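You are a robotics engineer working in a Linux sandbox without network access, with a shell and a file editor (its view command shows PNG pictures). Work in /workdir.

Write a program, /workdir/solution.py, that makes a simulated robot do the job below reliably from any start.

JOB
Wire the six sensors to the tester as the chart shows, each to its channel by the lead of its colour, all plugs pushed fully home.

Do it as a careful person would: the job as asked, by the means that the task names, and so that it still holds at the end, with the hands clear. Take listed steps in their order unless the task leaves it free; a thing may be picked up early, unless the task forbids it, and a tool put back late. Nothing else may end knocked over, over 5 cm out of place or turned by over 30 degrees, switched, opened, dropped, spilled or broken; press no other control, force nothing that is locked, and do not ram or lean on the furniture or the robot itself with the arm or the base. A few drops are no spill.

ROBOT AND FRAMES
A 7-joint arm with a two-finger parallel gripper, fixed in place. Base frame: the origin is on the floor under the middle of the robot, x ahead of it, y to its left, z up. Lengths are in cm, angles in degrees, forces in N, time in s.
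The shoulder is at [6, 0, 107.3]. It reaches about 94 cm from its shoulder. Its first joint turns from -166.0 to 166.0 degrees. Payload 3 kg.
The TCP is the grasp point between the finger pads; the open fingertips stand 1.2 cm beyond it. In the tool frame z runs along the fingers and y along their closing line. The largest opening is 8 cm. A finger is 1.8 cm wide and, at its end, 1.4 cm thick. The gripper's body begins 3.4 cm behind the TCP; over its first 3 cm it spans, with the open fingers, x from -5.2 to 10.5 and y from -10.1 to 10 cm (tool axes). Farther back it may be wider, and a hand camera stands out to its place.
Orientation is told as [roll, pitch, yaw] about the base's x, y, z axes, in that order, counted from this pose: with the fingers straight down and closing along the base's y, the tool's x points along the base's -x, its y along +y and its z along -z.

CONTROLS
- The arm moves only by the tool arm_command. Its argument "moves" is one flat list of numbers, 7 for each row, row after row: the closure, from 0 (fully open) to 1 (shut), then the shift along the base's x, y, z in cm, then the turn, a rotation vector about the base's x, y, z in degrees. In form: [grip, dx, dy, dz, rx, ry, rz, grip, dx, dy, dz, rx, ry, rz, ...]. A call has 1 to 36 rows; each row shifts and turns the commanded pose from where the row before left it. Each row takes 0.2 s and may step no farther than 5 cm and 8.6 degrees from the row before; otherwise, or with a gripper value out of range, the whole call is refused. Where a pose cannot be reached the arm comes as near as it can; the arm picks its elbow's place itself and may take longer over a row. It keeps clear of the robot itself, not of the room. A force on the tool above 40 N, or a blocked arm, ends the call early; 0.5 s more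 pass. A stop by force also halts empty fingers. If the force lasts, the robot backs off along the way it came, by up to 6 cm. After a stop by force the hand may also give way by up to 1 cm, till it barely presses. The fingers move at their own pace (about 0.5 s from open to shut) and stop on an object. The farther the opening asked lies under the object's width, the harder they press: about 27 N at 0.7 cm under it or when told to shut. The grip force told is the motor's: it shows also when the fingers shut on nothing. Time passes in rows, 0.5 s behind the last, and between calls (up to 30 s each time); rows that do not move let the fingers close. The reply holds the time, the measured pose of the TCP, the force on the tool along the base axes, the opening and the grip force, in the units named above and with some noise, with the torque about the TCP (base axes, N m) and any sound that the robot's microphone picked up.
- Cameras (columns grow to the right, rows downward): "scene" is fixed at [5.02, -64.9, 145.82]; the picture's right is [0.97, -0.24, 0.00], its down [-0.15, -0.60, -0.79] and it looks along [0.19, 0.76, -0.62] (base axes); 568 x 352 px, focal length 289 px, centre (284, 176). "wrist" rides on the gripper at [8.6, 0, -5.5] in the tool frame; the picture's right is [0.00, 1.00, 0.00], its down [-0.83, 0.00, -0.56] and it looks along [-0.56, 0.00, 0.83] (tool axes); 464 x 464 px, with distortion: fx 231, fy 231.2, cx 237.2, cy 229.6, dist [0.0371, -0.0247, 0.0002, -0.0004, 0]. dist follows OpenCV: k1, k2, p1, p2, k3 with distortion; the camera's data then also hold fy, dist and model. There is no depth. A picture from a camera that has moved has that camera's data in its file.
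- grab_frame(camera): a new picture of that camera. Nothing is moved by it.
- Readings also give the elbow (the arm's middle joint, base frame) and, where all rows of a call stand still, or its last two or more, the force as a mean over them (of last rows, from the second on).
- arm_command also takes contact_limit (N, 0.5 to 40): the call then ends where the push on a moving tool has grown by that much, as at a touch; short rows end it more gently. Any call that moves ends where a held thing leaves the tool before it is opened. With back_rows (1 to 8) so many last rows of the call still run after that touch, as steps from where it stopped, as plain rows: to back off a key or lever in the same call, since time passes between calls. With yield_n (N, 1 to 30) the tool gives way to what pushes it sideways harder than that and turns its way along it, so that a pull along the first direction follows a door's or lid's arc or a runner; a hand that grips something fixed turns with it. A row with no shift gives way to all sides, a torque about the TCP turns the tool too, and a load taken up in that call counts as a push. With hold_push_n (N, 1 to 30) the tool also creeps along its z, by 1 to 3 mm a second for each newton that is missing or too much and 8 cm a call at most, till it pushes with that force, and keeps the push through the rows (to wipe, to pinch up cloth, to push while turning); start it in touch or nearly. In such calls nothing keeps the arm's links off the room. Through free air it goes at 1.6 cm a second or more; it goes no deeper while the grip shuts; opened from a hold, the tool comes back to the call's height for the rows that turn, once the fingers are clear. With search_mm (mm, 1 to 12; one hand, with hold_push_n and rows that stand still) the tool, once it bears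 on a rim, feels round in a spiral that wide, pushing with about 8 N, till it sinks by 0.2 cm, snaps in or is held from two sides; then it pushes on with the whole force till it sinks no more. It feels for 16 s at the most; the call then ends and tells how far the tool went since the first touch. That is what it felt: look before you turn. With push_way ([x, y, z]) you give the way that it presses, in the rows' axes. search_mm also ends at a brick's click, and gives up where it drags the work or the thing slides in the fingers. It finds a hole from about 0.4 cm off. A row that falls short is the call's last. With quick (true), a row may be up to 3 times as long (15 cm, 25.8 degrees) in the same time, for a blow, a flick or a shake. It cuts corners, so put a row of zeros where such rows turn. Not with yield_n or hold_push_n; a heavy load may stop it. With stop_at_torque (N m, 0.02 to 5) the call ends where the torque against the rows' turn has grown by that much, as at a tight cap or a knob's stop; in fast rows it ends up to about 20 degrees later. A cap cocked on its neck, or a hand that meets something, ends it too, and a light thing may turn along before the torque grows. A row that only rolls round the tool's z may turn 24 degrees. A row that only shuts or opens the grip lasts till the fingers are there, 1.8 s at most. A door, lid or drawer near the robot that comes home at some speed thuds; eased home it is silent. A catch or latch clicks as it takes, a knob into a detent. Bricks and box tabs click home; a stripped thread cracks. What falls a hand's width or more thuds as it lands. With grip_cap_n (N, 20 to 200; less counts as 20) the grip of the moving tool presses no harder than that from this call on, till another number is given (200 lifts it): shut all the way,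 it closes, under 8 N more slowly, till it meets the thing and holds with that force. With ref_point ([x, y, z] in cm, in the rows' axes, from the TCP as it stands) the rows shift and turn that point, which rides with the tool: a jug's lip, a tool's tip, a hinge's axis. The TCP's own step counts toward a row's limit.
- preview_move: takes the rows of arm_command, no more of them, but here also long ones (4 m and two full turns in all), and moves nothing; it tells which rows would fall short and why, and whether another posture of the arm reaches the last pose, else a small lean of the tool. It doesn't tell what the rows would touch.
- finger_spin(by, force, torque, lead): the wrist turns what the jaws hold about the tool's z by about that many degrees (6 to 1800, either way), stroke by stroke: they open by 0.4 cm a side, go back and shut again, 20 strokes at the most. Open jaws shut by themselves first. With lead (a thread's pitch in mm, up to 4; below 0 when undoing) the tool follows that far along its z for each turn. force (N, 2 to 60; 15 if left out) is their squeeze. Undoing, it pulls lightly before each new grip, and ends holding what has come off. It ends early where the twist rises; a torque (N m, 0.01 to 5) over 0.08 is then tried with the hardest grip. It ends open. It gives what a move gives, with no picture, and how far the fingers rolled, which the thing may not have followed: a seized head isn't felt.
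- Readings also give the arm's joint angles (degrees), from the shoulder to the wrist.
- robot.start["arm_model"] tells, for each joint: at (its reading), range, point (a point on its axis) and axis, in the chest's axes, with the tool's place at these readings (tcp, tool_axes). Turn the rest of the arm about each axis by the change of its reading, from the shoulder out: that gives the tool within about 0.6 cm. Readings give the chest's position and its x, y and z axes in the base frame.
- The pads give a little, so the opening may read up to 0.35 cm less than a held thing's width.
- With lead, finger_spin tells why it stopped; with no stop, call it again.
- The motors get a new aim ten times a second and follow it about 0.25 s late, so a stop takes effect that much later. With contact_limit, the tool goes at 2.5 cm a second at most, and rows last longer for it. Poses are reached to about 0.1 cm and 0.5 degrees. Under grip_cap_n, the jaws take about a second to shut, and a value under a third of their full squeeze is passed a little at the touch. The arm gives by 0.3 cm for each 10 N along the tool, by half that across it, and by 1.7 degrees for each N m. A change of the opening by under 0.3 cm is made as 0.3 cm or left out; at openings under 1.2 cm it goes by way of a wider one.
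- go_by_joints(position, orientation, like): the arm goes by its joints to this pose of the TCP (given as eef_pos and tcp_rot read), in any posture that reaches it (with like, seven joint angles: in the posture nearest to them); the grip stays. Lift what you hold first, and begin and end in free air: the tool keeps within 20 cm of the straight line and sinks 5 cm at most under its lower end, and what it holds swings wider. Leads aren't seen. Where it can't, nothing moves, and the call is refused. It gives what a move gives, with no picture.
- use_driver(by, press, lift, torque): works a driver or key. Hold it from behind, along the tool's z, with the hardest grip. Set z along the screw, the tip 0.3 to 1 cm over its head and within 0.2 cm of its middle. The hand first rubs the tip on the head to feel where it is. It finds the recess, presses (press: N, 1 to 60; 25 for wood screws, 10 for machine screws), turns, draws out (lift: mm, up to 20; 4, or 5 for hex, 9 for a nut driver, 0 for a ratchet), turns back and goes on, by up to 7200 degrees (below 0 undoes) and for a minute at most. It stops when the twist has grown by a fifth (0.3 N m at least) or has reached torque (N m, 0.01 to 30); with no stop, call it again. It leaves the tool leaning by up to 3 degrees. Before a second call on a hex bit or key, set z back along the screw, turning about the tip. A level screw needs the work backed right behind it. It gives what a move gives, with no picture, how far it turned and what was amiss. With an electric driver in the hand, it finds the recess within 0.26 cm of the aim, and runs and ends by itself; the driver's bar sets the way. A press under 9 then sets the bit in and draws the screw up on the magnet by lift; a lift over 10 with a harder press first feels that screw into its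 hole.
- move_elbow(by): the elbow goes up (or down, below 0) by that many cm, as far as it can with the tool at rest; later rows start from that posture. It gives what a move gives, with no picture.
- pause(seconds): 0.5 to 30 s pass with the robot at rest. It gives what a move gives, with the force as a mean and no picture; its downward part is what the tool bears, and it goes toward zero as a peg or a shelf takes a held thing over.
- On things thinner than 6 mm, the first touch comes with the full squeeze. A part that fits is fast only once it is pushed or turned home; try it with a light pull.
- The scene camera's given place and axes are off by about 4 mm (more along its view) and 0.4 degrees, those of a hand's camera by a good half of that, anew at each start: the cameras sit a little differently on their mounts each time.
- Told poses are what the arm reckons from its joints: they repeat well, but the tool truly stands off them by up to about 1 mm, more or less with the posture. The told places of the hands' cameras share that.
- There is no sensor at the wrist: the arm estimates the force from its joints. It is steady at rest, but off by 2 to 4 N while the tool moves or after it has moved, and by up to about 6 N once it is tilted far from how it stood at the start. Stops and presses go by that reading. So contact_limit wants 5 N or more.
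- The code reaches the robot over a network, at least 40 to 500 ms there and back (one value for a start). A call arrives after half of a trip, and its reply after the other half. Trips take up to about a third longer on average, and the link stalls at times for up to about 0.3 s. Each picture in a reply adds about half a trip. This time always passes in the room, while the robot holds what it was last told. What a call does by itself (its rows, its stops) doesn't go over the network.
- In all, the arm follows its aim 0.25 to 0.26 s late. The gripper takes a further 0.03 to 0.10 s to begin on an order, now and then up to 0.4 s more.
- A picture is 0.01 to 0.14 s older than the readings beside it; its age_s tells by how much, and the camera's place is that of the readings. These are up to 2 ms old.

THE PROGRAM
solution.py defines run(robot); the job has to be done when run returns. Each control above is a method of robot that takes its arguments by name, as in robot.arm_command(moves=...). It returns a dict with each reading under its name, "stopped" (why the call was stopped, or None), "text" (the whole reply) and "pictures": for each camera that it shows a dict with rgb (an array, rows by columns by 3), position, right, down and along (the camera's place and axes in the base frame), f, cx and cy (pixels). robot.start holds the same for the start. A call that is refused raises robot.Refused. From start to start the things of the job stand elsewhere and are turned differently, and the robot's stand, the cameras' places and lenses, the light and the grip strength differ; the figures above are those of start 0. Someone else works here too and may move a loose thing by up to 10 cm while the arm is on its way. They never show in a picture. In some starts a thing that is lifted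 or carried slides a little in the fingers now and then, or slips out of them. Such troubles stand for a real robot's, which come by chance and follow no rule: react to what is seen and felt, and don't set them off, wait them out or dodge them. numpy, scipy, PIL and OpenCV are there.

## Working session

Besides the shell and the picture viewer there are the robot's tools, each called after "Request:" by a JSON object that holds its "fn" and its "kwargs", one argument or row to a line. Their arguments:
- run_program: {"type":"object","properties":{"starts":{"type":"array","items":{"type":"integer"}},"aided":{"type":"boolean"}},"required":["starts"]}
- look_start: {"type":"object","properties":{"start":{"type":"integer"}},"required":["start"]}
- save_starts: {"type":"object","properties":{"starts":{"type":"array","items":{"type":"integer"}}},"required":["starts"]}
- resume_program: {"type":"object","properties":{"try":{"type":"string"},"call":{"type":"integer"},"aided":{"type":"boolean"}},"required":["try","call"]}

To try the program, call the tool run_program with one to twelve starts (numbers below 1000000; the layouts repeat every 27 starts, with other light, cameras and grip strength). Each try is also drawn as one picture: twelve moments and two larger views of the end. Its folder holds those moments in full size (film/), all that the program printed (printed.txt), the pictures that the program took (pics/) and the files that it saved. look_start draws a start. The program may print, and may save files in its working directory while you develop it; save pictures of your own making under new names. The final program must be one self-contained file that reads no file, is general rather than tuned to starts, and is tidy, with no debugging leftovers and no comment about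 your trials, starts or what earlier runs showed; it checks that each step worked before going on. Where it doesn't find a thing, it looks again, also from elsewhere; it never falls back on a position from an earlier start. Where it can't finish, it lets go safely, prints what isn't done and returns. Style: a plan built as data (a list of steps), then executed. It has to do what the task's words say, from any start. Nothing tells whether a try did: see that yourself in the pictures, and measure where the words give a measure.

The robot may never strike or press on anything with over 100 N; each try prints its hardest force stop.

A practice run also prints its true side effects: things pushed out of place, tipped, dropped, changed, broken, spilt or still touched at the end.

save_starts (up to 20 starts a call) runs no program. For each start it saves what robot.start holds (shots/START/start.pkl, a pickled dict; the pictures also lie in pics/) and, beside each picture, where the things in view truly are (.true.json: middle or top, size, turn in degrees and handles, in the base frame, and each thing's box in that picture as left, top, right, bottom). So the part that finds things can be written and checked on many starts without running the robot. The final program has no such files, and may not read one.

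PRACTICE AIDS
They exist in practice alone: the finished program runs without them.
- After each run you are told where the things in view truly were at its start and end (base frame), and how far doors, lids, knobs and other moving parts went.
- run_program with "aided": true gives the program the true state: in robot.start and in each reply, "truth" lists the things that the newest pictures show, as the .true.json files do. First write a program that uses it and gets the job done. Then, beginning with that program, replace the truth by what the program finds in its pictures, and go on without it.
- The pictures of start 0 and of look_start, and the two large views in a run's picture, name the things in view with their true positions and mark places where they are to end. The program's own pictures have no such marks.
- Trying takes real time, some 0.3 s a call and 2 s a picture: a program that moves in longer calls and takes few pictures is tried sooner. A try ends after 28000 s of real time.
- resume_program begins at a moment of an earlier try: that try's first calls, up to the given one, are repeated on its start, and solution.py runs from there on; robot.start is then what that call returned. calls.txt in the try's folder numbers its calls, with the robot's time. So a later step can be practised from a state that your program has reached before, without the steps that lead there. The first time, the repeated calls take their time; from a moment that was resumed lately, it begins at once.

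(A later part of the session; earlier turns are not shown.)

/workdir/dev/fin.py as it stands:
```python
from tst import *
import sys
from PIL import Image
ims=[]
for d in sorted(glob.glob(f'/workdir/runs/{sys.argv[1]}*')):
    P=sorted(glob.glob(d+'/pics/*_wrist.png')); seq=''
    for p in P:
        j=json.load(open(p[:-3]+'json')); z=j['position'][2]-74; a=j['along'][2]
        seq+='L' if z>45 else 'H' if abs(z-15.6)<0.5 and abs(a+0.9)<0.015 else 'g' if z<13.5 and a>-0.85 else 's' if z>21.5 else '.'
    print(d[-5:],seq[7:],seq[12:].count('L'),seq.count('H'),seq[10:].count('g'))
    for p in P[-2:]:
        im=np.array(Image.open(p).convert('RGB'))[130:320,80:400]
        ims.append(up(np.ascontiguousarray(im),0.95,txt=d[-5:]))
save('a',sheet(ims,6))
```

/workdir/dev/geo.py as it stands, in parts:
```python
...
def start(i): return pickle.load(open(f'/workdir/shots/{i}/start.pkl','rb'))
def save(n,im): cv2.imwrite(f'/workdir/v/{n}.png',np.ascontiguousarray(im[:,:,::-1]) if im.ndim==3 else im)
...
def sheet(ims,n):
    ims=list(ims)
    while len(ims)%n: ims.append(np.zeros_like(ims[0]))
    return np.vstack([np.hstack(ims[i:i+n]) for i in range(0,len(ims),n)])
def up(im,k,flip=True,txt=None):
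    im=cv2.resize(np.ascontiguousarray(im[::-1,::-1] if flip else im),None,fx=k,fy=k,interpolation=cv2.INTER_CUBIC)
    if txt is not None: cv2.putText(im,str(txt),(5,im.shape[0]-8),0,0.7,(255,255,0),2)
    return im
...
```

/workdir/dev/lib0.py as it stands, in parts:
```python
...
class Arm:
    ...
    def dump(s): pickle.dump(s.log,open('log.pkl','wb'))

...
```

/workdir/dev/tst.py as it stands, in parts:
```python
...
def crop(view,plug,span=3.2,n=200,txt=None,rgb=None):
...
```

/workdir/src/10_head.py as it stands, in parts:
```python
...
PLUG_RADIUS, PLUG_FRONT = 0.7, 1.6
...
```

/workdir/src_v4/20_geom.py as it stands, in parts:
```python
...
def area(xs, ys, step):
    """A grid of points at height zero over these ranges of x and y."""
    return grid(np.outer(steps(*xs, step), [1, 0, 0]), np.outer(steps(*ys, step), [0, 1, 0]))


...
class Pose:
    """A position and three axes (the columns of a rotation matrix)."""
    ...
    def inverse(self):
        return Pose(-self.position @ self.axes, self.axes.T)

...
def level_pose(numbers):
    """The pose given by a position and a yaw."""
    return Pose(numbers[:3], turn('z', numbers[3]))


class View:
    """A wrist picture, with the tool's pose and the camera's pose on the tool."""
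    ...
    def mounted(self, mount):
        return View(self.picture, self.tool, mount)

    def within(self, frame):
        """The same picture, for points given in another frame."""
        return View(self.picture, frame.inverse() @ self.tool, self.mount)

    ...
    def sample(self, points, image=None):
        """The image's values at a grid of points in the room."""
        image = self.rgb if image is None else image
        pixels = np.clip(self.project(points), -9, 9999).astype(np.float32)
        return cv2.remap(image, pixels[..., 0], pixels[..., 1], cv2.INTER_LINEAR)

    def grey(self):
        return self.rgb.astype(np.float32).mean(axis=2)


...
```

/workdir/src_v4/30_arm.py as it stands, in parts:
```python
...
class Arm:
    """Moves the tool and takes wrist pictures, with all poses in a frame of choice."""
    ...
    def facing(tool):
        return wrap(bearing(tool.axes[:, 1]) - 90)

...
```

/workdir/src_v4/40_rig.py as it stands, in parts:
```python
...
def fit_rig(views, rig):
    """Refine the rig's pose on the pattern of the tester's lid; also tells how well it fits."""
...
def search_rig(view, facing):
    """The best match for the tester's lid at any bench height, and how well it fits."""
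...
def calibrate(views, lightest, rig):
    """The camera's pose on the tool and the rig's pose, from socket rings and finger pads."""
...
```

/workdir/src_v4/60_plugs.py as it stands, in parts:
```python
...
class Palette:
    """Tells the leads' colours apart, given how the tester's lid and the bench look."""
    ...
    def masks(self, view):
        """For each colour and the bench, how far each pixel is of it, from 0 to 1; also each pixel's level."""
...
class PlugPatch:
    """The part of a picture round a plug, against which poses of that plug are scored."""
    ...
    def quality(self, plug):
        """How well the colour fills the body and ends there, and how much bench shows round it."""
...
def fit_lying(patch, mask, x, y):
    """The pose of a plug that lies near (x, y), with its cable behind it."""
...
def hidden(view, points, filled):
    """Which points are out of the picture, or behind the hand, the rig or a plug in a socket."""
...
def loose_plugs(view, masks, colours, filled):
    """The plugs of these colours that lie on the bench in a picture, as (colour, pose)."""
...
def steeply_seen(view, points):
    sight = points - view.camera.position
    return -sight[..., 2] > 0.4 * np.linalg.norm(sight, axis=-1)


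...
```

View /workdir/runs/021_start54021/film.png

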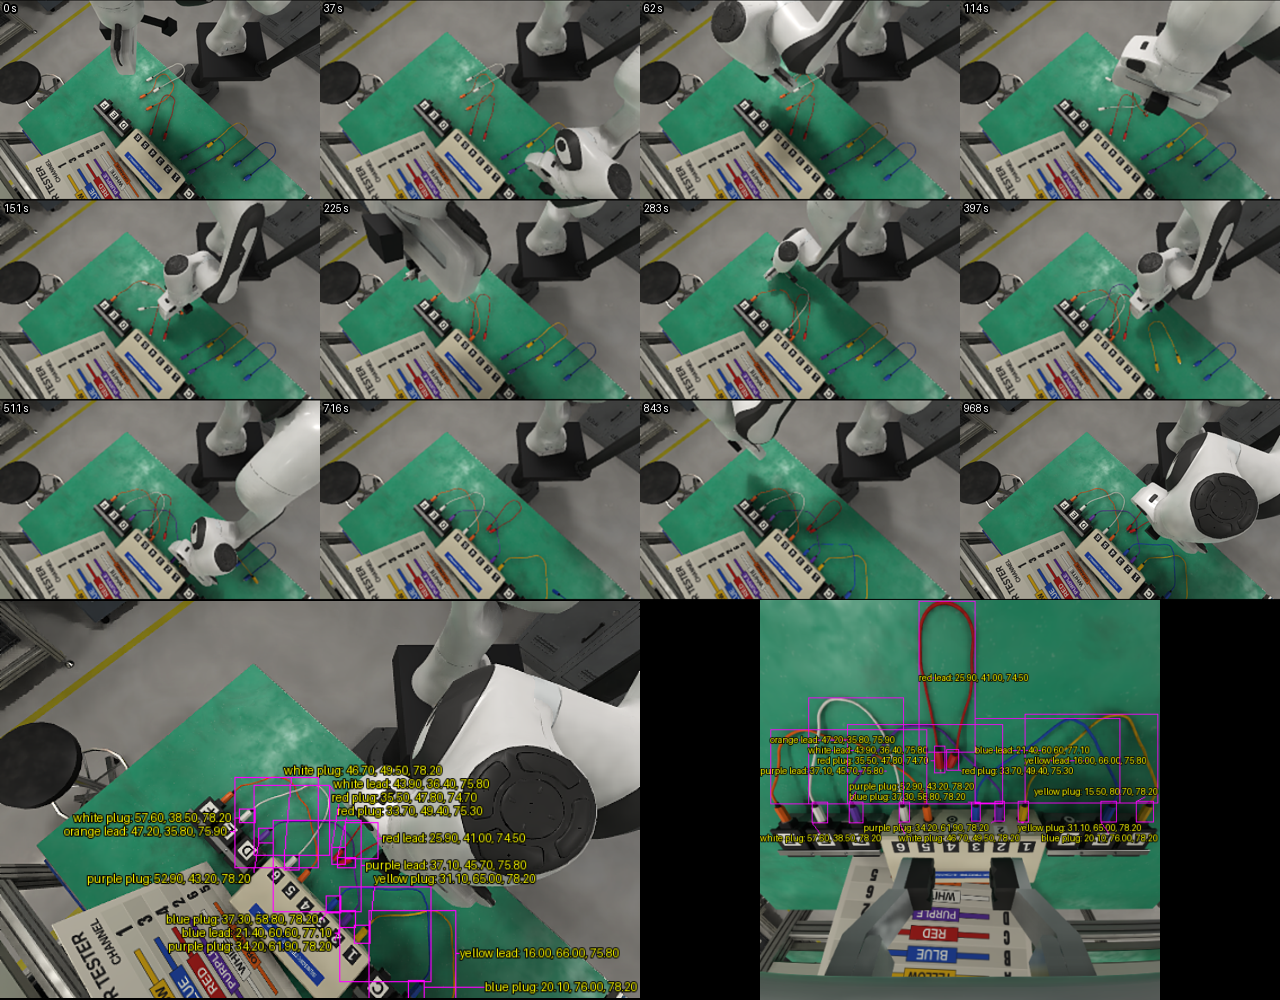

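```bash
cd /workdir/dev; python3 fin.py 021; cat ../src/30_arm.py; cat t_log.py
```

```text
54002 g.gsssss.gLH..gH..gLH..gH...gLH..gH..gLH..gH..gLH..gH..gLH..gH..... 6 12 12
54005 .gg.gsssss.gLH..gH..gLH..gH..gLH..gH..gLHH..gH..gLH..gH..gLH..gH..... 6 13 13
54006 .sssss.gLH..gH..gLH..gH..gLH..gH..gLH..gH..gLH..gH..gLH..gH..... 6 12 12
54007 .gg.gsssss.gLH..gH..gLH..gH..gLH..gH..gLH..gH....gLH...gH..gLH..gH..... 6 12 13
54008 gsssss.gLH..gH..gLH..gH..gLH..gH..gLHH..gH..gLH..gH..gLH..gH..... 6 13 12
54009 g.gsssss.gLH..gH..gLH..gH...gLH..gH...gLH..gH....gLH..gH..gLH..gH..... 6 12 12
54012 gsssss.gLH..gHH..gLH..gH..gLH..gH..gLH..gH..gLHH..gH...gLH..gH..... 6 14 12
54013 .gg.gsssss.gLH..gH..gLH..gH..gLHH..gH..gLH..gH..gLH..gH...gLH..gH...... 6 13 13
54014 gsssss.gLH..gH..gLH..gH..gLH..gH..gLH..gH..gLH..gH..gLH..gH..... 6 12 12
54017 .gg.gsssss.gLH..gH..gLH..gH...gLH..gH..gLH..gH..gLH..gH..gLH..gH..... 6 12 13
54021 .gg.gsssss.gLH...gH..gLH..gH..gLH..gH...gLH..s.gH..g..sssssss..gLH..gH.....sssssss.....sssssss.....sssssss..... 5 10 12
54025 gsssss.gLH..gH..gLH..gH..gLH..gH...gLH..gH..gLH..gH..gLH..gH..... 6 12 12


# ---------------------------------------------------------------- the arm

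class Arm:
    """Moves the tool and takes wrist pictures, with all poses in a frame of choice."""

    def __init__(self, robot):
        self.robot = robot
        self.reading = robot.start
        self.frame = level_pose(np.zeros(4))
        self.aim = self.pose
        self.gap = FULL_GAP
        self.heard = ''
        self.cramped = False
        picture = robot.start['pictures']['wrist']
        axes = Rotation.from_matrix(np.array([picture['right'], picture['down'], picture['along']]).T)
        self.mount = self.pose.inverse() @ Pose(picture['position'], axes.as_matrix())

    def work_in(self, frame):
        self.aim = frame.inverse() @ self.frame @ self.aim
        self.frame = frame

    @property
    def pose(self):
        axes = Rotation.from_euler('xyz', self.reading['tcp_rot'], degrees=True).as_matrix()
        return self.frame.inverse() @ Pose(self.reading['eef_pos'], axes @ FINGERS_DOWN)

    @property
    def force(self):
        return np.array(self.reading.get('mean force', self.reading['wrist_force'])) @ self.frame.axes

    @property
    def opening(self):
        return self.reading['finger_gap']

    @property
    def shoulder(self):
        return self.frame.local(SHOULDER)

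    def reach_margin(self, tool):
        """How much farther the arm could stretch with the tool at this pose."""
        x, y, z = tool.local(self.shoulder) + [0.0, 0.0, HAND_LENGTH]
        return UPPER_ARM + FOREARM - np.hypot(np.hypot(x, y) - WRIST_OFFSET, z)

    def bend_margin(self, tool):
        """How many degrees farther the wrist could lean the tool away from the shoulder."""
        flange = tool([0, 0, -HAND_LENGTH]) - self.shoulder
        lean = np.arcsin(tool.axes[:, 2] @ heading(bearing(flange)))
        out, up = np.hypot(*flange[:2]) - WRIST_OFFSET * np.cos(lean), flange[2] - WRIST_OFFSET * np.sin(lean)
        span = np.hypot(out, up)
        at_wrist = np.arccos(np.clip((FOREARM ** 2 + span ** 2 - UPPER_ARM ** 2) / (2 * FOREARM * span), -1, 1))
        return WRIST_BEND - np.degrees(at_wrist - np.arctan2(up, out) + lean)

    def within_reach(self, tool):
        """The pose, brought toward the shoulder if the arm cannot stretch that far."""
        while self.reach_margin(tool) < 0.5:
            tool = tool.shifted(-0.5 * heading(bearing(tool.position - self.shoulder)))
        return tool

    @staticmethod
    def facing(tool):
        return wrap(bearing(tool.axes[:, 1]) - 90)

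    @staticmethod
    def lean(tool):
        return np.degrees(np.arcsin(-tool.axes[2, 0]))

    def wrist_turn(self, tool):
        """How far the hand is turned from facing away from the shoulder."""
        return wrap(self.facing(tool) - bearing(tool.position - self.shoulder))

    def look(self):
        picture = self.robot.grab_frame(camera='wrist')['pictures']['wrist']
        return View({**picture, 'gap': self.opening}, self.pose, self.mount)

    def rows(self, start, end, stride):
        shift = self.frame.axes @ (end.position - start.position)
        spin = self.frame.axes @ Rotation.from_matrix(end.axes @ start.axes.T).as_rotvec(degrees=True)
        count = int(np.ceil(max(np.linalg.norm(shift) / stride, np.linalg.norm(spin) / 8.0, 1e-6)))
        return [[1 - self.gap / FULL_GAP, *(shift / count), *(spin / count)]] * count

    def command(self, rows, **options):
        """Run rows; False if they were cut short."""
        for first in range(0, len(rows), 36):
            moves = [float(value) for row in rows[first:first + 36] for value in row]
            self.reading = self.robot.arm_command(moves=moves, **options)
            self.heard += str(self.reading.get('heard', ''))
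            short = 'out of reach' in self.reading['text']
            self.cramped |= short
            if short or self.reading['stopped']:
                self.aim = self.pose
                return False
        return True

    def rest(self, count):
        return self.rows(self.aim, self.aim, 1.0) * count

    def go(self, *path, stride=4.0, **options):
        """Pass through the poses and come to rest; False if the arm did not get there."""
        rows = []
        for pose in path:
            rows += self.rows(self.aim, pose, stride)
            self.aim = pose
        arrived = self.command(rows + self.rest(2), **options)
        if np.linalg.norm(self.force) < 8:
            self.aim = self.pose
        return arrived

    def grip(self, gap):
        self.gap = gap
        self.command(self.rest(3))

    def travel(self, goal, via=None, stride=4.0, **options):
        """Go up, over everything on the bench, and down to the goal."""
        start, end = (pose.shifted(max(TRAVEL_HEIGHT - pose.position[2], 0) * UP) for pose in (via or self.aim, goal))
        path = [start, end, goal]
        turns = self.wrist_turn(start), self.wrist_turn(end)
        if abs(turns[0] - turns[1]) > 120:
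            middle = (start.position + end.position) / 2
            path.insert(1, Pose(middle, tool_axes(bearing(middle - self.shoulder) + np.mean(turns), 10)))
        return self.go(*path, stride=stride, **options)

    def raise_elbow(self):
        """Bring the elbow back over the line from shoulder to wrist, with the tool at rest."""
        if abs(self.reading['joint angles'][2]) > 10:
            self.reading = self.robot.move_elbow(by=30)
            self.aim = self.pose

    def straighten(self):
        """Take up the usual posture again if the elbow has wandered or a move fell short."""
        joints = self.reading['joint angles']
        if abs(joints[2]) < 20 and abs(joints[4]) < 60 and not self.cramped:
            return
        outward = bearing(self.aim.position - self.shoulder)
        self.go(self.aim.shifted(max(22 - self.aim.position[2], 0) * UP - 3 * heading(outward)))
        rest = self.frame @ Pose([*(self.shoulder + 54 * heading(outward))[:2], 26], tool_axes(outward, 0))
        angles = Rotation.from_matrix(rest.axes @ FINGERS_DOWN).as_euler('xyz', degrees=True)
        try:
            self.reading = self.robot.go_by_joints(position=rest.position.tolist(), orientation=angles.tolist(),
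                                                   like=[bearing(rest.position - SHOULDER), 5, 0, 120, 0, 55, 0])
        except self.robot.Refused:
            self.raise_elbow()
        self.aim = self.pose
        self.cramped = False

    def feel_home(self, force, search):
        """Press along the frame's x, feeling for a hole, until the tool sinks no more."""
        self.heard = ''
        self.command(self.rest(5), hold_push_n=force, search_mm=search, push_way=self.frame.axes[:, 0].tolist())
        self.aim = self.pose


import pickle, time, traceback
_LOG=[]; _V=[]; _S={'depth':0,'call':0,'t':0,'truth':None,'stack':[]}
def _f(a):
    if isinstance(a,Pose):
        if a.axes[2,2]<-0.5: return f'T({a.position[0]:.2f},{a.position[1]:.2f},{a.position[2]:.2f} y{wrap(bearing(a.axes[:,1])-90):.0f} l{np.degrees(np.arcsin(-a.axes[2,0])):.0f} r{np.degrees(np.arcsin(a.axes[2,1])):.0f})'
        return f'P({a.position[0]:.2f},{a.position[1]:.2f},{a.position[2]:.2f} y{a.yaw:.0f} p{-np.degrees(np.arcsin(a.axes[2,0])):.0f})'
    if isinstance(a,Grasp): return f"G({_f(a.plug)} {a.along:.1f} c{getattr(a,'cost',0):.1f} {_f(a.tool).split(' ',1)[1]}"
    if isinstance(a,(View,dict,Job,Arm)): return ''
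    if isinstance(a,(float,np.floating)): return f'{a:.2f}'
    if isinstance(a,np.ndarray): return str(a.round(2 if _S.get('fine') else 1).tolist()).replace(' ','') if a.size<7 else ''
    if isinstance(a,(list,tuple)): return '['+','.join(map(_f,a))+']'
    return str(a)
def _log(s):
    with open('o.txt','a') as f: f.write(f"{_S['call']:4d} {_S['t']:6.1f} "+' '*_S['depth']+s+'\n')
def _wrap(fn,name,enter):
    def g(*a,**k):
        args=','.join(x for x in map(_f,a) if x)
        if enter: _log(f'{name}({args})')
        _S['depth']+=1; _S['stack'].append(name)
        try: r=fn(*a,**k)
        finally: _S['depth']-=1; _S['stack'].pop()
        if not enter: _S['fine']=name=='fit_held'; _log(f'{name}({args}) -> {_f(r)}'); _S['fine']=False
        elif r is not None: _log(f'{name} -> {_f(r)}')
        return r
    return g
for _n in 'connect take insert lay_down survey inspect regrip sink start_afresh withdraw'.split():
    if hasattr(Job,_n): setattr(Job,_n,_wrap(getattr(Job,_n),_n,True))
for _n in 'free_place order is_home hoist carry choose_landing measure_hold push'.split():
    if hasattr(Job,_n): setattr(Job,_n,_wrap(getattr(Job,_n),_n,False))
for _n in 'fit_held fit_seated refit_lying'.split(): globals()[_n]=_wrap(globals()[_n],_n,False)
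_cg=Job.choose_grasp
def _cg2(self,*a):
    r=_cg(self,*a); _S['cost']=r[1]
    if r[0]: r[0].cost=r[1]
    return r
Job.choose_grasp=_cg2
_look=Arm.look
def _look2(self):
    v=_look(self); j=_S.get('job')
    _V.append(dict(call=_S['call'],tag='/'.join(_S['stack']),pic={k:x for k,x in v.picture.items() if k!='rgb'},jpg=cv2.imencode('.png',v.rgb)[1],tool=(v.tool.position,v.tool.axes),mount=(v.mount.position,v.mount.axes),frame=(self.frame.position,self.frame.axes),truth=_S['truth'],
      held=j.held and (j.held.position,j.held.axes),filled=dict(j.filled),colour=_S.get('colour'),pal=j.palette and (j.palette.white,j.palette.bench)))
    return v
Arm.look=_look2
_con=Job.connect
def _con2(self,colour,*a): _S['colour']=colour; return _con(self,colour,*a)
Job.connect=_con2
_init=Job.__init__
def _init2(self,robot): _init(self,robot); _S['job']=self
Job.__init__=_init2
class _R:
    def __init__(s,r): s.r=r; s.start=r.start; s.Refused=r.Refused
    def __getattr__(s,n):
        def g(**k):
            r=getattr(s.r,n)(**k); _S['call']+=1; _S['t']=r.get('clock',_S['t'])
            if n=='grab_frame': _S['truth']=r.get('truth')
            elif n!='preview_move':
                a=_S['job'].arm; old=a.reading; a.reading=r
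                if r['stopped'] or r.get('heard') or 'out of reach' in r['text'] or (a.gap==0 and old['finger_gap']>2) or 'hold_push_n' in k or np.linalg.norm(a.force)>8:
                    _log(f"* {(_S['stack'] or [''])[-1]} {_f(a.pose)} F{_f(a.force)} gap {r['finger_gap']:.2f} g{r['gripper_force']:.0f} {r.get('heard','')} {str(r['stopped'] or '')[:70]} {r.get('the tool went since the first touch','')}"+(' OOR' if 'out of reach' in r['text'] else ''))
                with open('j.txt','a') as f: f.write(f"{_S['call']} {(_S['stack'] or ['-'])[-1]} {n[:5]} {_f(a.pose)} {[round(x) for x in r['joint angles']]} d{(a.pose.position-a.aim.position).round(2).tolist()} {np.degrees(Rotation.from_matrix(a.pose.axes@a.aim.axes.T).magnitude()):.1f} F{np.linalg.norm(a.force):.0f}\n")
                if n=='go_by_joints': _log(n)
                if n=='move_elbow': open('e.txt','a').write(f"{_S['call']} {old['joint angles']} {r['text']}\n")
                if 'out of reach' in r['text']: _log(f"J{[round(x) for x in r['joint angles']]}".replace(' ',''))
                a.reading=old
            return r
        return g
_run=run
def run(robot):
    try: _run(_R(robot))
    except Exception: _log(traceback.format_exc()); raise
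    finally:
        _log('end'); pickle.dump(_V,open('V.pkl','wb'))
```

```bash
cd /workdir/dev; cat tst.py; cat ../src/20_geom.py; python3 - <<'E'
from tst import *
from PIL import Image
P=sorted(glob.glob('/workdir/runs/021_start54021/pics/*_wrist.png'))
print([(i,p[-13:-10]) for i,p in enumerate(P)])
ims=[up(np.array(Image.open(p).convert('RGB'))[:424],0.8,txt=p[-13:-10]) for p in P[50:70]]
save('a',sheet(ims,5))
E
```

```text
import glob, os
exec(''.join(open(f).read() for f in sorted(glob.glob('/workdir/src/[1-8]*.py'))))
import geo, pickle, json, time
from geo import save, up, sheet
np.set_printoptions(suppress=True,linewidth=200,precision=2)
def loadD(d):
    D=pickle.load(open(glob.glob(f'/workdir/runs/{d}/D.pkl')[0],'rb'))
    D['m0']=Pose(*D['mount'])
    D['V']=[(t,View(p,Pose(a,b),D['m0'])) for t,p,a,b in D['views']]
    D['rig0']=level_pose([*D['rig'][0],D['rig'][1]])
    return D
ST=[0,1,3,6,9,10,13,16,20,22,24,26]
def cal(s):
    D=loadD(f'007_start{s}'); o=pickle.load(open('/workdir/dev/ba2.pkl','rb'))[s,'V']
    m=Pose(*o[:2]); rig=level_pose([*o[2],o[3]])
    for t,v in D['V']: v.picture['gap']={'g3':3,'g0':0}.get(t,8)
    return [(t,v.mounted(m).within(rig)) for t,v in D['V']],rig
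def truth(s,rig):
    n={}
    for f in glob.glob(f'/workdir/shots/{s%27}/pics/*.true.json'):
        for t in json.load(open(f))['things']:
            if 'plug' in t['name']: n[(t['name'],*t['centre'])]=t
    return [(t['name'].split()[0],rig.local(t['centre']),wrap(t['yaw']+90-rig.yaw),t['tilt']) for t in n.values()]
def draw(im,view,plug,k,c=(255,255,255)):
    for part in (BODY,BOOT):
        h=cv2.convexHull(np.float32((view.project(plug(part))+0.5)*k-0.5))
        cv2.polylines(im,[np.round(h*16).astype(np.int32)],True,c,1,cv2.LINE_AA,4)
def crop(view,plug,span=3.2,n=200,txt=None,rgb=None):
    c=view.project(plug.position); r=span*view.picture['f']/view.camera.local(plug.position)[2]; k=n/(2*r)
    M=np.float32([[k,0,n/2-k*c[0]],[0,k,n/2-k*c[1]]]); im=cv2.warpAffine(np.ascontiguousarray(view.rgb if rgb is None else rgb),M,(n,n),flags=cv2.INTER_CUBIC)
    for part in (BODY,BOOT):
        h=cv2.convexHull(np.float32((view.project(plug(part))-c)*k+n/2))
        cv2.polylines(im,[np.round(h*16).astype(np.int32)],True,(0,255,255),1,cv2.LINE_AA,4)
    im=np.ascontiguousarray(im[::-1,::-1])
    if txt: cv2.putText(im,str(txt),(2,12),0,0.42,(255,255,255),1,cv2.LINE_AA)
    return im
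def loadV(run):
    out=[]
    for d in pickle.load(open(glob.glob(f'/workdir/runs/{run}/V.pkl')[0],'rb')):
        v=View({**d['pic'],'rgb':cv2.imdecode(d['jpg'],1)},Pose(*d['tool']),Pose(*d['mount'])); v.d=d; v.call=d['call']; v.tag=d['tag']
        v.frame=Pose(*d['frame']); v.held=d['held'] and Pose(*d['held'])
        if d['pal']: v.pal=Palette.__new__(Palette); v.pal.white,v.pal.bench=d['pal']
        out.append(v)
    return out
def true_plugs(v):
    out=[]
    for t in (v.d['truth'] or []) if isinstance(v.d['truth'],list) else (v.d['truth'] or {}).get('things',[]):
        if 'plug' in t['name']: out.append((t['name'].split()[0],v.frame.local(t['centre']),wrap(t['yaw']+90-v.frame.yaw),t['tilt']))
    return out


class Unfinished(Exception):
    """The job cannot be taken any further."""


# ---------------------------------------------------------------- geometry

def turn(axis, angle):
    return Rotation.from_euler(axis, angle, degrees=True).as_matrix()


def heading(yaw):
    return np.array([np.cos(np.radians(yaw)), np.sin(np.radians(yaw)), 0.0])


def bearing(vector):
    return np.degrees(np.arctan2(vector[1], vector[0]))


def wrap(angle):
    return (angle + 180.0) % 360.0 - 180.0


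def tool_axes(yaw, lean, roll=0.0):
    """Tool axes facing `yaw`, the fingers leaning that way, rolled about that way."""
    return turn('z', yaw) @ turn('x', roll) @ turn('y', -lean) @ FINGERS_DOWN


def grid(rows, columns):
    """Points rows[i] + columns[j] as an array of rows by columns by 3."""
    return np.asarray(rows)[:, None, :] + np.asarray(columns)[None, :, :]


def area(xs, ys, step):
    """A grid of points at height zero over these ranges of x and y."""
    return grid(np.outer(steps(*xs, step), [1, 0, 0]), np.outer(steps(*ys, step), [0, 1, 0]))


def box(xs, ys, zs):
    """All points with these coordinates."""
    return np.array(list(itertools.product(xs, ys, zs)), float)


def steps(low, high, step):
    return np.linspace(low, high, int(round(abs(high - low) / step)) + 1)


class Pose:
    """A position and three axes (the columns of a rotation matrix)."""

    def __init__(self, position, axes):
        self.position = np.array(position, float)
        self.axes = np.array(axes, float)

    def __call__(self, points):
        return np.asarray(points, float) @ self.axes.T + self.position

    def __matmul__(self, other):
        return Pose(self(other.position), self.axes @ other.axes)

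    def local(self, points):
        return (np.asarray(points, float) - self.position) @ self.axes

    def inverse(self):
        return Pose(-self.position @ self.axes, self.axes.T)

    def shifted(self, shift):
        return Pose(self.position + shift, self.axes)

    @property
    def yaw(self):
        return bearing(self.axes[:, 0])


def small_pose(numbers):
    """The pose given by a shift and a rotation vector."""
    return Pose(numbers[:3], Rotation.from_rotvec(numbers[3:6], degrees=True).as_matrix())


def level_pose(numbers):
    """The pose given by a position and a yaw."""
    return Pose(numbers[:3], turn('z', numbers[3]))


class View:
    """A wrist picture, with the tool's pose and the camera's pose on the tool."""

    def __init__(self, picture, tool, mount):
        self.picture = picture
        self.rgb = picture['rgb']
        self.tool = tool
        self.mount = mount
        self.camera = tool @ mount

    def mounted(self, mount):
        return View(self.picture, self.tool, mount)

    def within(self, frame):
        """The same picture, for points given in another frame."""
        return View(self.picture, frame.inverse() @ self.tool, self.mount)

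    def in_hand(self):
        return self.within(self.tool)

    def project(self, points):
        lens = self.picture
        local = self.camera.local(points)
        depth = np.maximum(local[..., 2], 1e-3)
        x, y = local[..., 0] / depth, local[..., 1] / depth
        k1, k2, p1, p2, k3 = lens.get('dist', np.zeros(5))
        r2 = np.minimum(x * x + y * y, 2.2)
        gain = 1 + r2 * (k1 + r2 * (k2 + r2 * k3))
        u = x * gain + 2 * p1 * x * y + p2 * (r2 + 2 * x * x)
        v = y * gain + 2 * p2 * x * y + p1 * (r2 + 2 * y * y)
        return np.stack([lens['f'] * u + lens['cx'],
                         lens.get('fy', lens['f']) * v + lens['cy']], -1)

    def holds(self, points, border=2):
        pixels = self.project(points)
        size = np.array(self.rgb.shape[1::-1])
        return np.all((pixels >= border) & (pixels <= size - 1 - border), axis=-1)

    def sample(self, points, image=None):
        """The image's values at a grid of points in the room."""
        image = self.rgb if image is None else image
        pixels = np.clip(self.project(points), -9, 9999).astype(np.float32)
        return cv2.remap(image, pixels[..., 0], pixels[..., 1], cv2.INTER_LINEAR)

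    def grey(self):
        return self.rgb.astype(np.float32).mean(axis=2)


def likeness(a, b):
    """Normalised correlation of two arrays."""
    a, b = a - a.mean(), b - b.mean()
    return float((a * b).sum() / (np.sqrt((a * a).sum() * (b * b).sum()) + 1e-6))


def climb(score, start, sizes, rounds=300):
    """The numbers near `start` with the best score, and that score."""
    simplex = np.vstack([np.zeros(len(start)), np.eye(len(start))])
    found = optimize.minimize(lambda x: -score(start + x * sizes), simplex[0], method='Nelder-Mead',
                              options=dict(initial_simplex=simplex, xatol=0.02, fatol=1e-4, maxfev=rounds))
    return start + found.x * sizes, -found.fun
[(0, '000'), (1, '002'), (2, '005'), (3, '007'), (4, '010'), (5, '013'), (6, '015'), (7, '018'), (8, '020'), (9, '023'), (10, '025'), (11, '028'), (12, '030'), (13, '033'), (14, '037'), (15, '040'), (16, '042'), (17, '047'), (18, '050'), (19, '060'), (20, '068'), (21, '077'), (22, '080'), (23, '082'), (24, '085'), (25, '091'), (26, '099'), (27, '102'), (28, '104'), (29, '115'), (30, '122'), (31, '130'), (32, '135'), (33, '137'), (34, '143'), (35, '151'), (36, '154'), (37, '156'), (38, '164'), (39, '171'), (40, '179'), (41, '181'), (42, '184'), (43, '189'), (44, '197'), (45, '199'), (46, '201'), (47, '204'), (48, '213'), (49, '219'), (50, '227'), (51, '229'), (52, '232'), (53, '234'), (54, '237'), (55, '242'), (56, '250'), (57, '252'), (58, '254'), (59, '267'), (60, '269'), (61, '272'), (62, '274'), (63, '276'), (64, '278'), (65, '280'), (66, '282'), (67, '285'), (68, '287'), (69, '289'), (70, '291'), (71, '300'), (72, '306'), (73, '314'), (74, '316'), (75, '318'), (76, '323'), (77, '331'), (78, '333'), (79, '335'), (80, '337'), (81, '339'), (82, '342'), (83, '344'), (84, '346'),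 (85, '348'), (86, '350'), (87, '352'), (88, '355'), (89, '357'), (90, '359'), (91, '361'), (92, '363'), (93, '365'), (94, '368'), (95, '370'), (96, '372'), (97, '374'), (98, '376'), (99, '378'), (100, '381'), (101, '383'), (102, '385'), (103, '387'), (104, '389'), (105, '391'), (106, '394'), (107, '396'), (108, '398'), (109, '400'), (110, '402'), (111, '404'), (112, '407'), (113, '409'), (114, '411'), (115, '415'), (116, '417'), (117, '419')]
```

View /workdir/v/a.png

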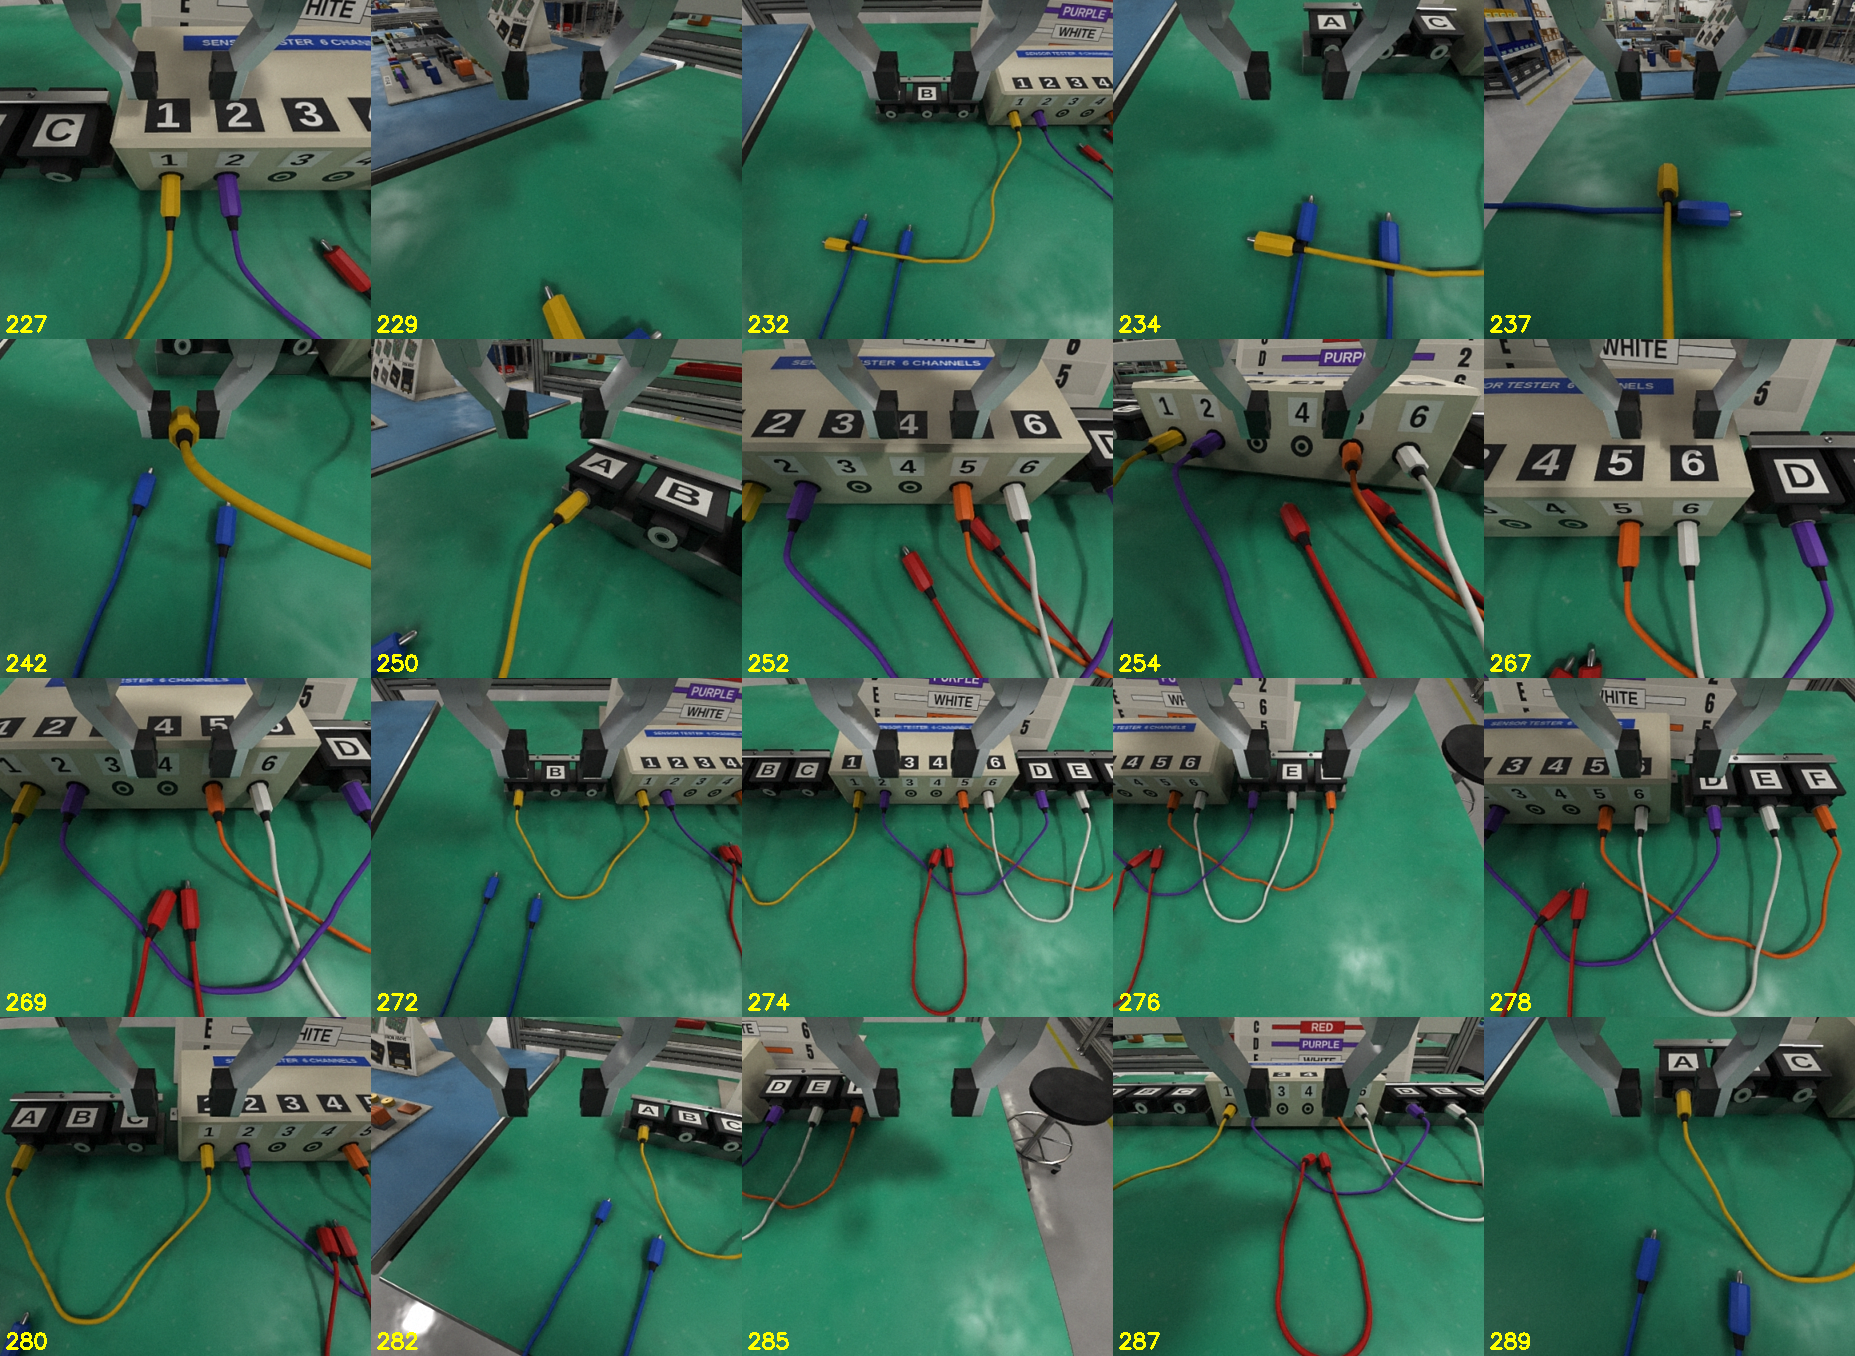

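```bash
cd /workdir/dev; cat ../src/40_rig.py; cat ../runs/021_start54021/pics/269_wrist.json; sed -n '250,270p' ../runs/021_start54021/calls.txt | cut -c1-260; ls ../runs/021_start54021/pics | head -5
```

```text
# ---------------------------------------------------------------- tester and sensors

def lid_pattern(step):
    """Points on the tester's lid in the rig frame, and how light each one is."""
    points = area((0.4, 12.4), (-14, 14), step)
    x, y = points[..., 0], points[..., 1]
    off_label = np.abs(y[..., None] - SOCKET_Y[ON_TESTER]).min(axis=-1)
    labels = np.clip((1.4 - np.maximum(np.abs(x - 2.4), off_label)) / step + 0.5, 0, 1)
    strip = np.clip(np.minimum(1.1 - np.abs(x - 10.4), 10 - np.abs(y)) / step + 0.5, 0, 1)
    light = cv2.GaussianBlur((1 - 0.7 * labels - 0.6 * strip).astype(np.float32), (0, 0), 0.25 / step)
    return points + TESTER_TOP * UP, light


def fit_rig(views, rig):
    """Refine the rig's pose on the pattern of the tester's lid; also tells how well it fits."""
    points, light = lid_pattern(0.2)
    reds = [cv2.GaussianBlur(view.rgb[..., 0].astype(np.float32), (0, 0), 0.8) for view in views]

    def score(numbers):
        lid = level_pose(numbers)(points)
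        return np.mean([likeness(view.sample(lid, red), light) for view, red in zip(views, reds)])

    numbers = np.r_[rig.position, rig.yaw]
    for _ in range(2):
        numbers, fit = climb(score, numbers, np.array([0.6, 0.6, 0.6, 2.0]))
    return level_pose(numbers), fit


def search_rig(view, facing):
    """The best match for the tester's lid at any bench height, and how well it fits."""
    step = 0.4
    points, light = lid_pattern(step)
    red = view.rgb[..., 0].astype(np.float32)
    middle = SHOULDER + 68 * heading(facing)
    span = steps(-52, 52, step)
    centre = (len(span) - 1) / 2
    grain = np.random.default_rng(0).normal(0, 4, (len(span), len(span))).astype(np.float32)
    matches = []
    for height in SHOULDER[2] + steps(-36, -12, 2.0):
        plan = view.sample(area((-52, 52), (-52, 52), step) + [middle[0], middle[1], height], red)
        for yaw in facing + steps(-70, 70, 5.0):
            turned = cv2.warpAffine(plan, cv2.getRotationMatrix2D((centre, centre), -yaw, 1), plan.shape)
            _, fit, _, (column, row) = cv2.minMaxLoc(cv2.matchTemplate(turned + grain, light,
                                                                       cv2.TM_CCOEFF_NORMED))
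            corner = turn('z', yaw) @ ([span[row], span[column], 0] - points[0, 0])
            matches.append((fit, level_pose([*(corner + [middle[0], middle[1], height]), yaw])))
    matches.sort(key=lambda match: -match[0])
    return max((fit_rig([view], rig) for _, rig in matches[:4]), key=lambda found: found[1])


def find_ring(view, rig, socket, span):
    """The pixel of a socket's ring, or None if none shows within `span` of its place."""
    centre = rig(SOCKETS[socket])
    step = 0.05
    across = steps(-1.25, 1.25, step)
    radius = np.hypot(*np.meshgrid(across, across))
    if ON_TESTER[socket]:
        pattern = (radius > 1.03) | ((radius < 0.63) & (radius > 0.33))
    else:
        pattern = (radius > 0.4) & (radius < 0.92)
    pattern = cv2.GaussianBlur(pattern.astype(np.float32), (0, 0), 1.4)
    wide = steps(-1.25 - span, 1.25 + span, step)
    points = centre + grid(np.outer(wide, UP), np.outer(wide, rig.axes[:, 1]))
    sight = centre - view.camera.position
    if not view.holds(centre, 14) or sight @ rig.axes[:, 0] < 0.5 * np.linalg.norm(sight):
        return None
    fits = cv2.matchTemplate(view.sample(points, view.grey()), pattern, cv2.TM_CCOEFF_NORMED)
    row, column = np.unravel_index(fits.argmax(), fits.shape)
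    if fits[row, column] < 0.8 or not 0 < min(row, column) <= max(row, column) < len(fits) - 1:
        return None
    offset = [step * (index + 0.5 * (a - c) / (a - 2 * b + c)) - span
              for index, (a, b, c) in ((row, fits[row - 1:row + 2, column]),
                                       (column, fits[row, column - 1:column + 2]))]
    return view.project(centre + offset[0] * UP + offset[1] * rig.axes[:, 1])


def find_pad_edges(view, lightest):
    """Edges of the open finger pads: where each is in the tool frame, and its pixel and normal."""
    edges = []
    for side in (1, -1):
        for point, normal, length in PAD_EDGES:
            point, normal = np.array(point) * [1, side, 1], np.array(normal) * [1, side, 1]
            across = steps(-0.45, 0.45, 0.01)
            along = np.outer(steps(-length, length, 0.05) / 2, np.cross(normal, [1, 0, 0]))
            profile = view.sample(point + grid(along, np.outer(across, normal)), lightest).mean(axis=0)
            rise = np.maximum(np.gradient(ndimage.gaussian_filter1d(profile, 2)), 1e-6)
            weight = rise ** 2 * (np.abs(across - across[rise.argmax()]) < 0.065)
            pixel = view.project(point + normal * (across @ weight) / weight.sum())
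            way = view.project(point + 0.01 * normal) - view.project(point)
            edges.append((point, pixel, way / np.linalg.norm(way)))
    return edges


def calibrate(views, lightest, rig):
    """The camera's pose on the tool and the rig's pose, from socket rings and finger pads."""
    mount = views[0].mount

    def misses(numbers):
        new_mount = mount @ small_pose(numbers)
        sockets = level_pose(numbers[6:])(SOCKETS)
        seen = [view.mounted(new_mount) for view in views]
        hand = views[0].mounted(new_mount).in_hand()
        return np.concatenate([seen[index].project(sockets[socket]) - pixel for index, socket, pixel in rings]
                              + [[2 * (hand.project(point) - pixel) @ way for point, pixel, way in edges],
                                 0.3 * numbers[:6]])

    numbers = np.r_[np.zeros(6), rig.position, rig.yaw]
    edges = []
    for span in (1.2, 0.4, 0.3):
        rig, new_mount = level_pose(numbers[6:]), mount @ small_pose(numbers)
        rings = [(index, socket, find_ring(view.mounted(new_mount), rig, socket, span))
                 for index, view in enumerate(views) for socket in range(len(SOCKETS))]
        rings = [ring for ring in rings if ring[2] is not None]
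        if len(rings) < 15:
            return None
        if span < 1:
            edges = find_pad_edges(views[0].mounted(new_mount).in_hand(), lightest)
        numbers = optimize.least_squares(misses, numbers, loss='soft_l1', f_scale=0.3).x
    if np.median(np.abs(misses(numbers))) > 0.5:
        return None
    return mount @ small_pose(numbers), level_pose(numbers[6:])
{"position": [33.58, 46.51, 92.14], "right": [-0.7063, 0.7079, 0.0084], "down": [0.6199, 0.6125, 0.4904], "along": [0.3421, 0.3516, -0.8714], "f": 231.0, "cx": 237.2, "cy": 229.6, "fy": 231.2, "dist": [0.0371, -0.0247, 0.0002, -0.0004, 0], "model": "radial", "age_s": 0.099}250 701.0 s arm_command
251 702.5 s move_elbow
252 716.1 s arm_command
253 719.2 s arm_command
254 719.5 s grab_frame
255 722.9 s arm_command
256 724.0 s move_elbow
257 726.3 s arm_command
258 730.2 s arm_command
259 735.3 s arm_command
260 735.5 s grab_frame
261 743.3 s arm_command
262 748.5 s arm_command
263 749.8 s arm_command
264 751.4 s arm_command
265 753.1 s arm_command
266 755.2 s arm_command
267 755.4 s grab_frame
268 759.0 s arm_command
269 759.2 s grab_frame
270 763.3 s arm_command
000_scene.json
000_scene.png
000_wrist.json
000_wrist.png
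002_wrist.json
```

```bash
cd /workdir/dev; cat >> tst.py <<'E'
def loadP(run):
    """views of a run of the final build, calibrated again from its pictures"""
    from PIL import Image
    cache=f'/tmp/P_{run}.pkl'
    st=pickle.load(open('/workdir/shots/21/start.pkl','rb'))
    class R: start=st
    m0=Arm(R).mount; V=[]
    for p in sorted(glob.glob(f'/workdir/runs/{run}/pics/*_wrist.png')):
        j=json.load(open(p[:-3]+'json')); ax=Rotation.from_matrix(np.array([j['right'],j['down'],j['along']]).T).as_matrix()
        v=View({**j,'rgb':np.array(Image.open(p).convert('RGB')),'gap':2.8},Pose(j['position'],ax)@m0.inverse(),m0); v.call=int(p[-13:-10]); V.append(v)
    if os.path.exists(cache): k,m,rig=pickle.load(open(cache,'rb')); m,rig=Pose(*m),Pose(*rig)
    else:
        for k in range(1,11):
            rig,fit=search_rig(V[k],Arm.facing(V[k].tool))
            if fit>0.82: break
        vs=[v.within(rig) for v in V[k+1:k+7]]
        r2,_=fit_rig(vs[:1],level_pose(np.zeros(4)))
        m,r3=calibrate(vs,np.max([v.grey() for v in V[1:k+7]],axis=0),r2); rig=rig@r3
        pickle.dump((k,(m.position,m.axes),(rig.position,rig.axes)),open(cache,'wb'))
    out=[]
    for v in V:
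        w=v.mounted(m).within(rig); w.call=v.call; w.frame=rig; out.append(w)
    pal=Palette(out[k+1])
    for w in out: w.pal=pal
    return out
E
python3 - <<'E'
from tst import *
V={v.call:v for v in loadP('021_start54021')}
filled={0:1,3:1,4:1,9:1,8:1,10:1,7:1,11:1}
ims=[]
for c in (252,269,272,274,276,278,280,287):
    view=V[c]; masks=view.pal.masks(view)
    print(c,[(p.position.round(1).tolist(),round(p.yaw)) for _,p in loose_plugs(view,masks,['red'],filled)])
    step=0.15
    points = area((-33, 33), (-33, 33), step) + [*view.camera.position[:2], PLUG_RADIUS]
    shown = ~hidden(view, points, filled) & steeply_seen(view, points)
    plan = view.sample(points, masks['red']) * shown
    core = cv2.GaussianBlur(plan, (0, 0), 0.45 / step) - 0.8 * cv2.GaussianBlur(plan, (0, 0), 2.0 / step)
    blobs, count = ndimage.label(core > 0.42)
    print('  core',core.max().round(2),count)
    for row, column in ndimage.center_of_mass(core, blobs, range(1, count + 1)):
        middle = points[int(round(row)), int(round(column))]
        patch = PlugPatch(view, masks, 'red', middle)
        plug = fit_lying(patch, masks['red'], *middle[:2])
        print('  ',middle,plug.position,round(plug.yaw),np.round(patch.quality(plug),2))
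        ims.append(crop(view,plug,4.5,230,txt=c)); ims.append(crop(view,plug,4.5,230,rgb=np.uint8(np.dstack([masks['red']*255]*3))))
save('a',sheet(ims,8))
E
```

```text
252 [([-6.4, -2.9, 0.7], 33), ([-3.1, -9.1, 0.7], 33)]
  core 0.78 2
   [-6.24 -2.88  0.7 ] [-6.36 -2.9   0.7 ] 33 [0.98 0.96]
   [-3.09 -9.03  0.7 ] [-3.05 -9.06  0.7 ] 33 [0.93 0.73]
269 []
  core 0.7 1
   [-10.46  -3.05   0.7 ] [-9.98 -3.09  0.7 ] -88 [0.5  0.71]
272 []
  core 0.75 1
   [-10.34  -2.83   0.7 ] [-10.8   -3.73   0.7 ] -7 [0.53 0.59]
274 []
  core 0.7 1
   [-10.39  -3.12   0.7 ] [-10.01  -2.98   0.7 ] -86 [0.49 0.68]
276 [([-10.0, -2.9, 0.7], -81)]
  core 0.71 1
   [-10.41  -2.75   0.7 ] [-10.01  -2.86   0.7 ] -81 [0.57 0.67]
278 []
  core 0.71 1
   [-10.53  -2.86   0.7 ] [-10.12  -3.14   0.7 ] -99 [0.47 0.68]
280 []
  core 0.7 1
   [-10.59  -3.21   0.7 ] [-10.73  -3.06   0.7 ] 33 [0.48 0.59]
287 []
  core 0.68 1
   [-10.24  -3.25   0.7 ] [-10.13  -3.16   0.7 ] -84 [0.53 0.77]
```

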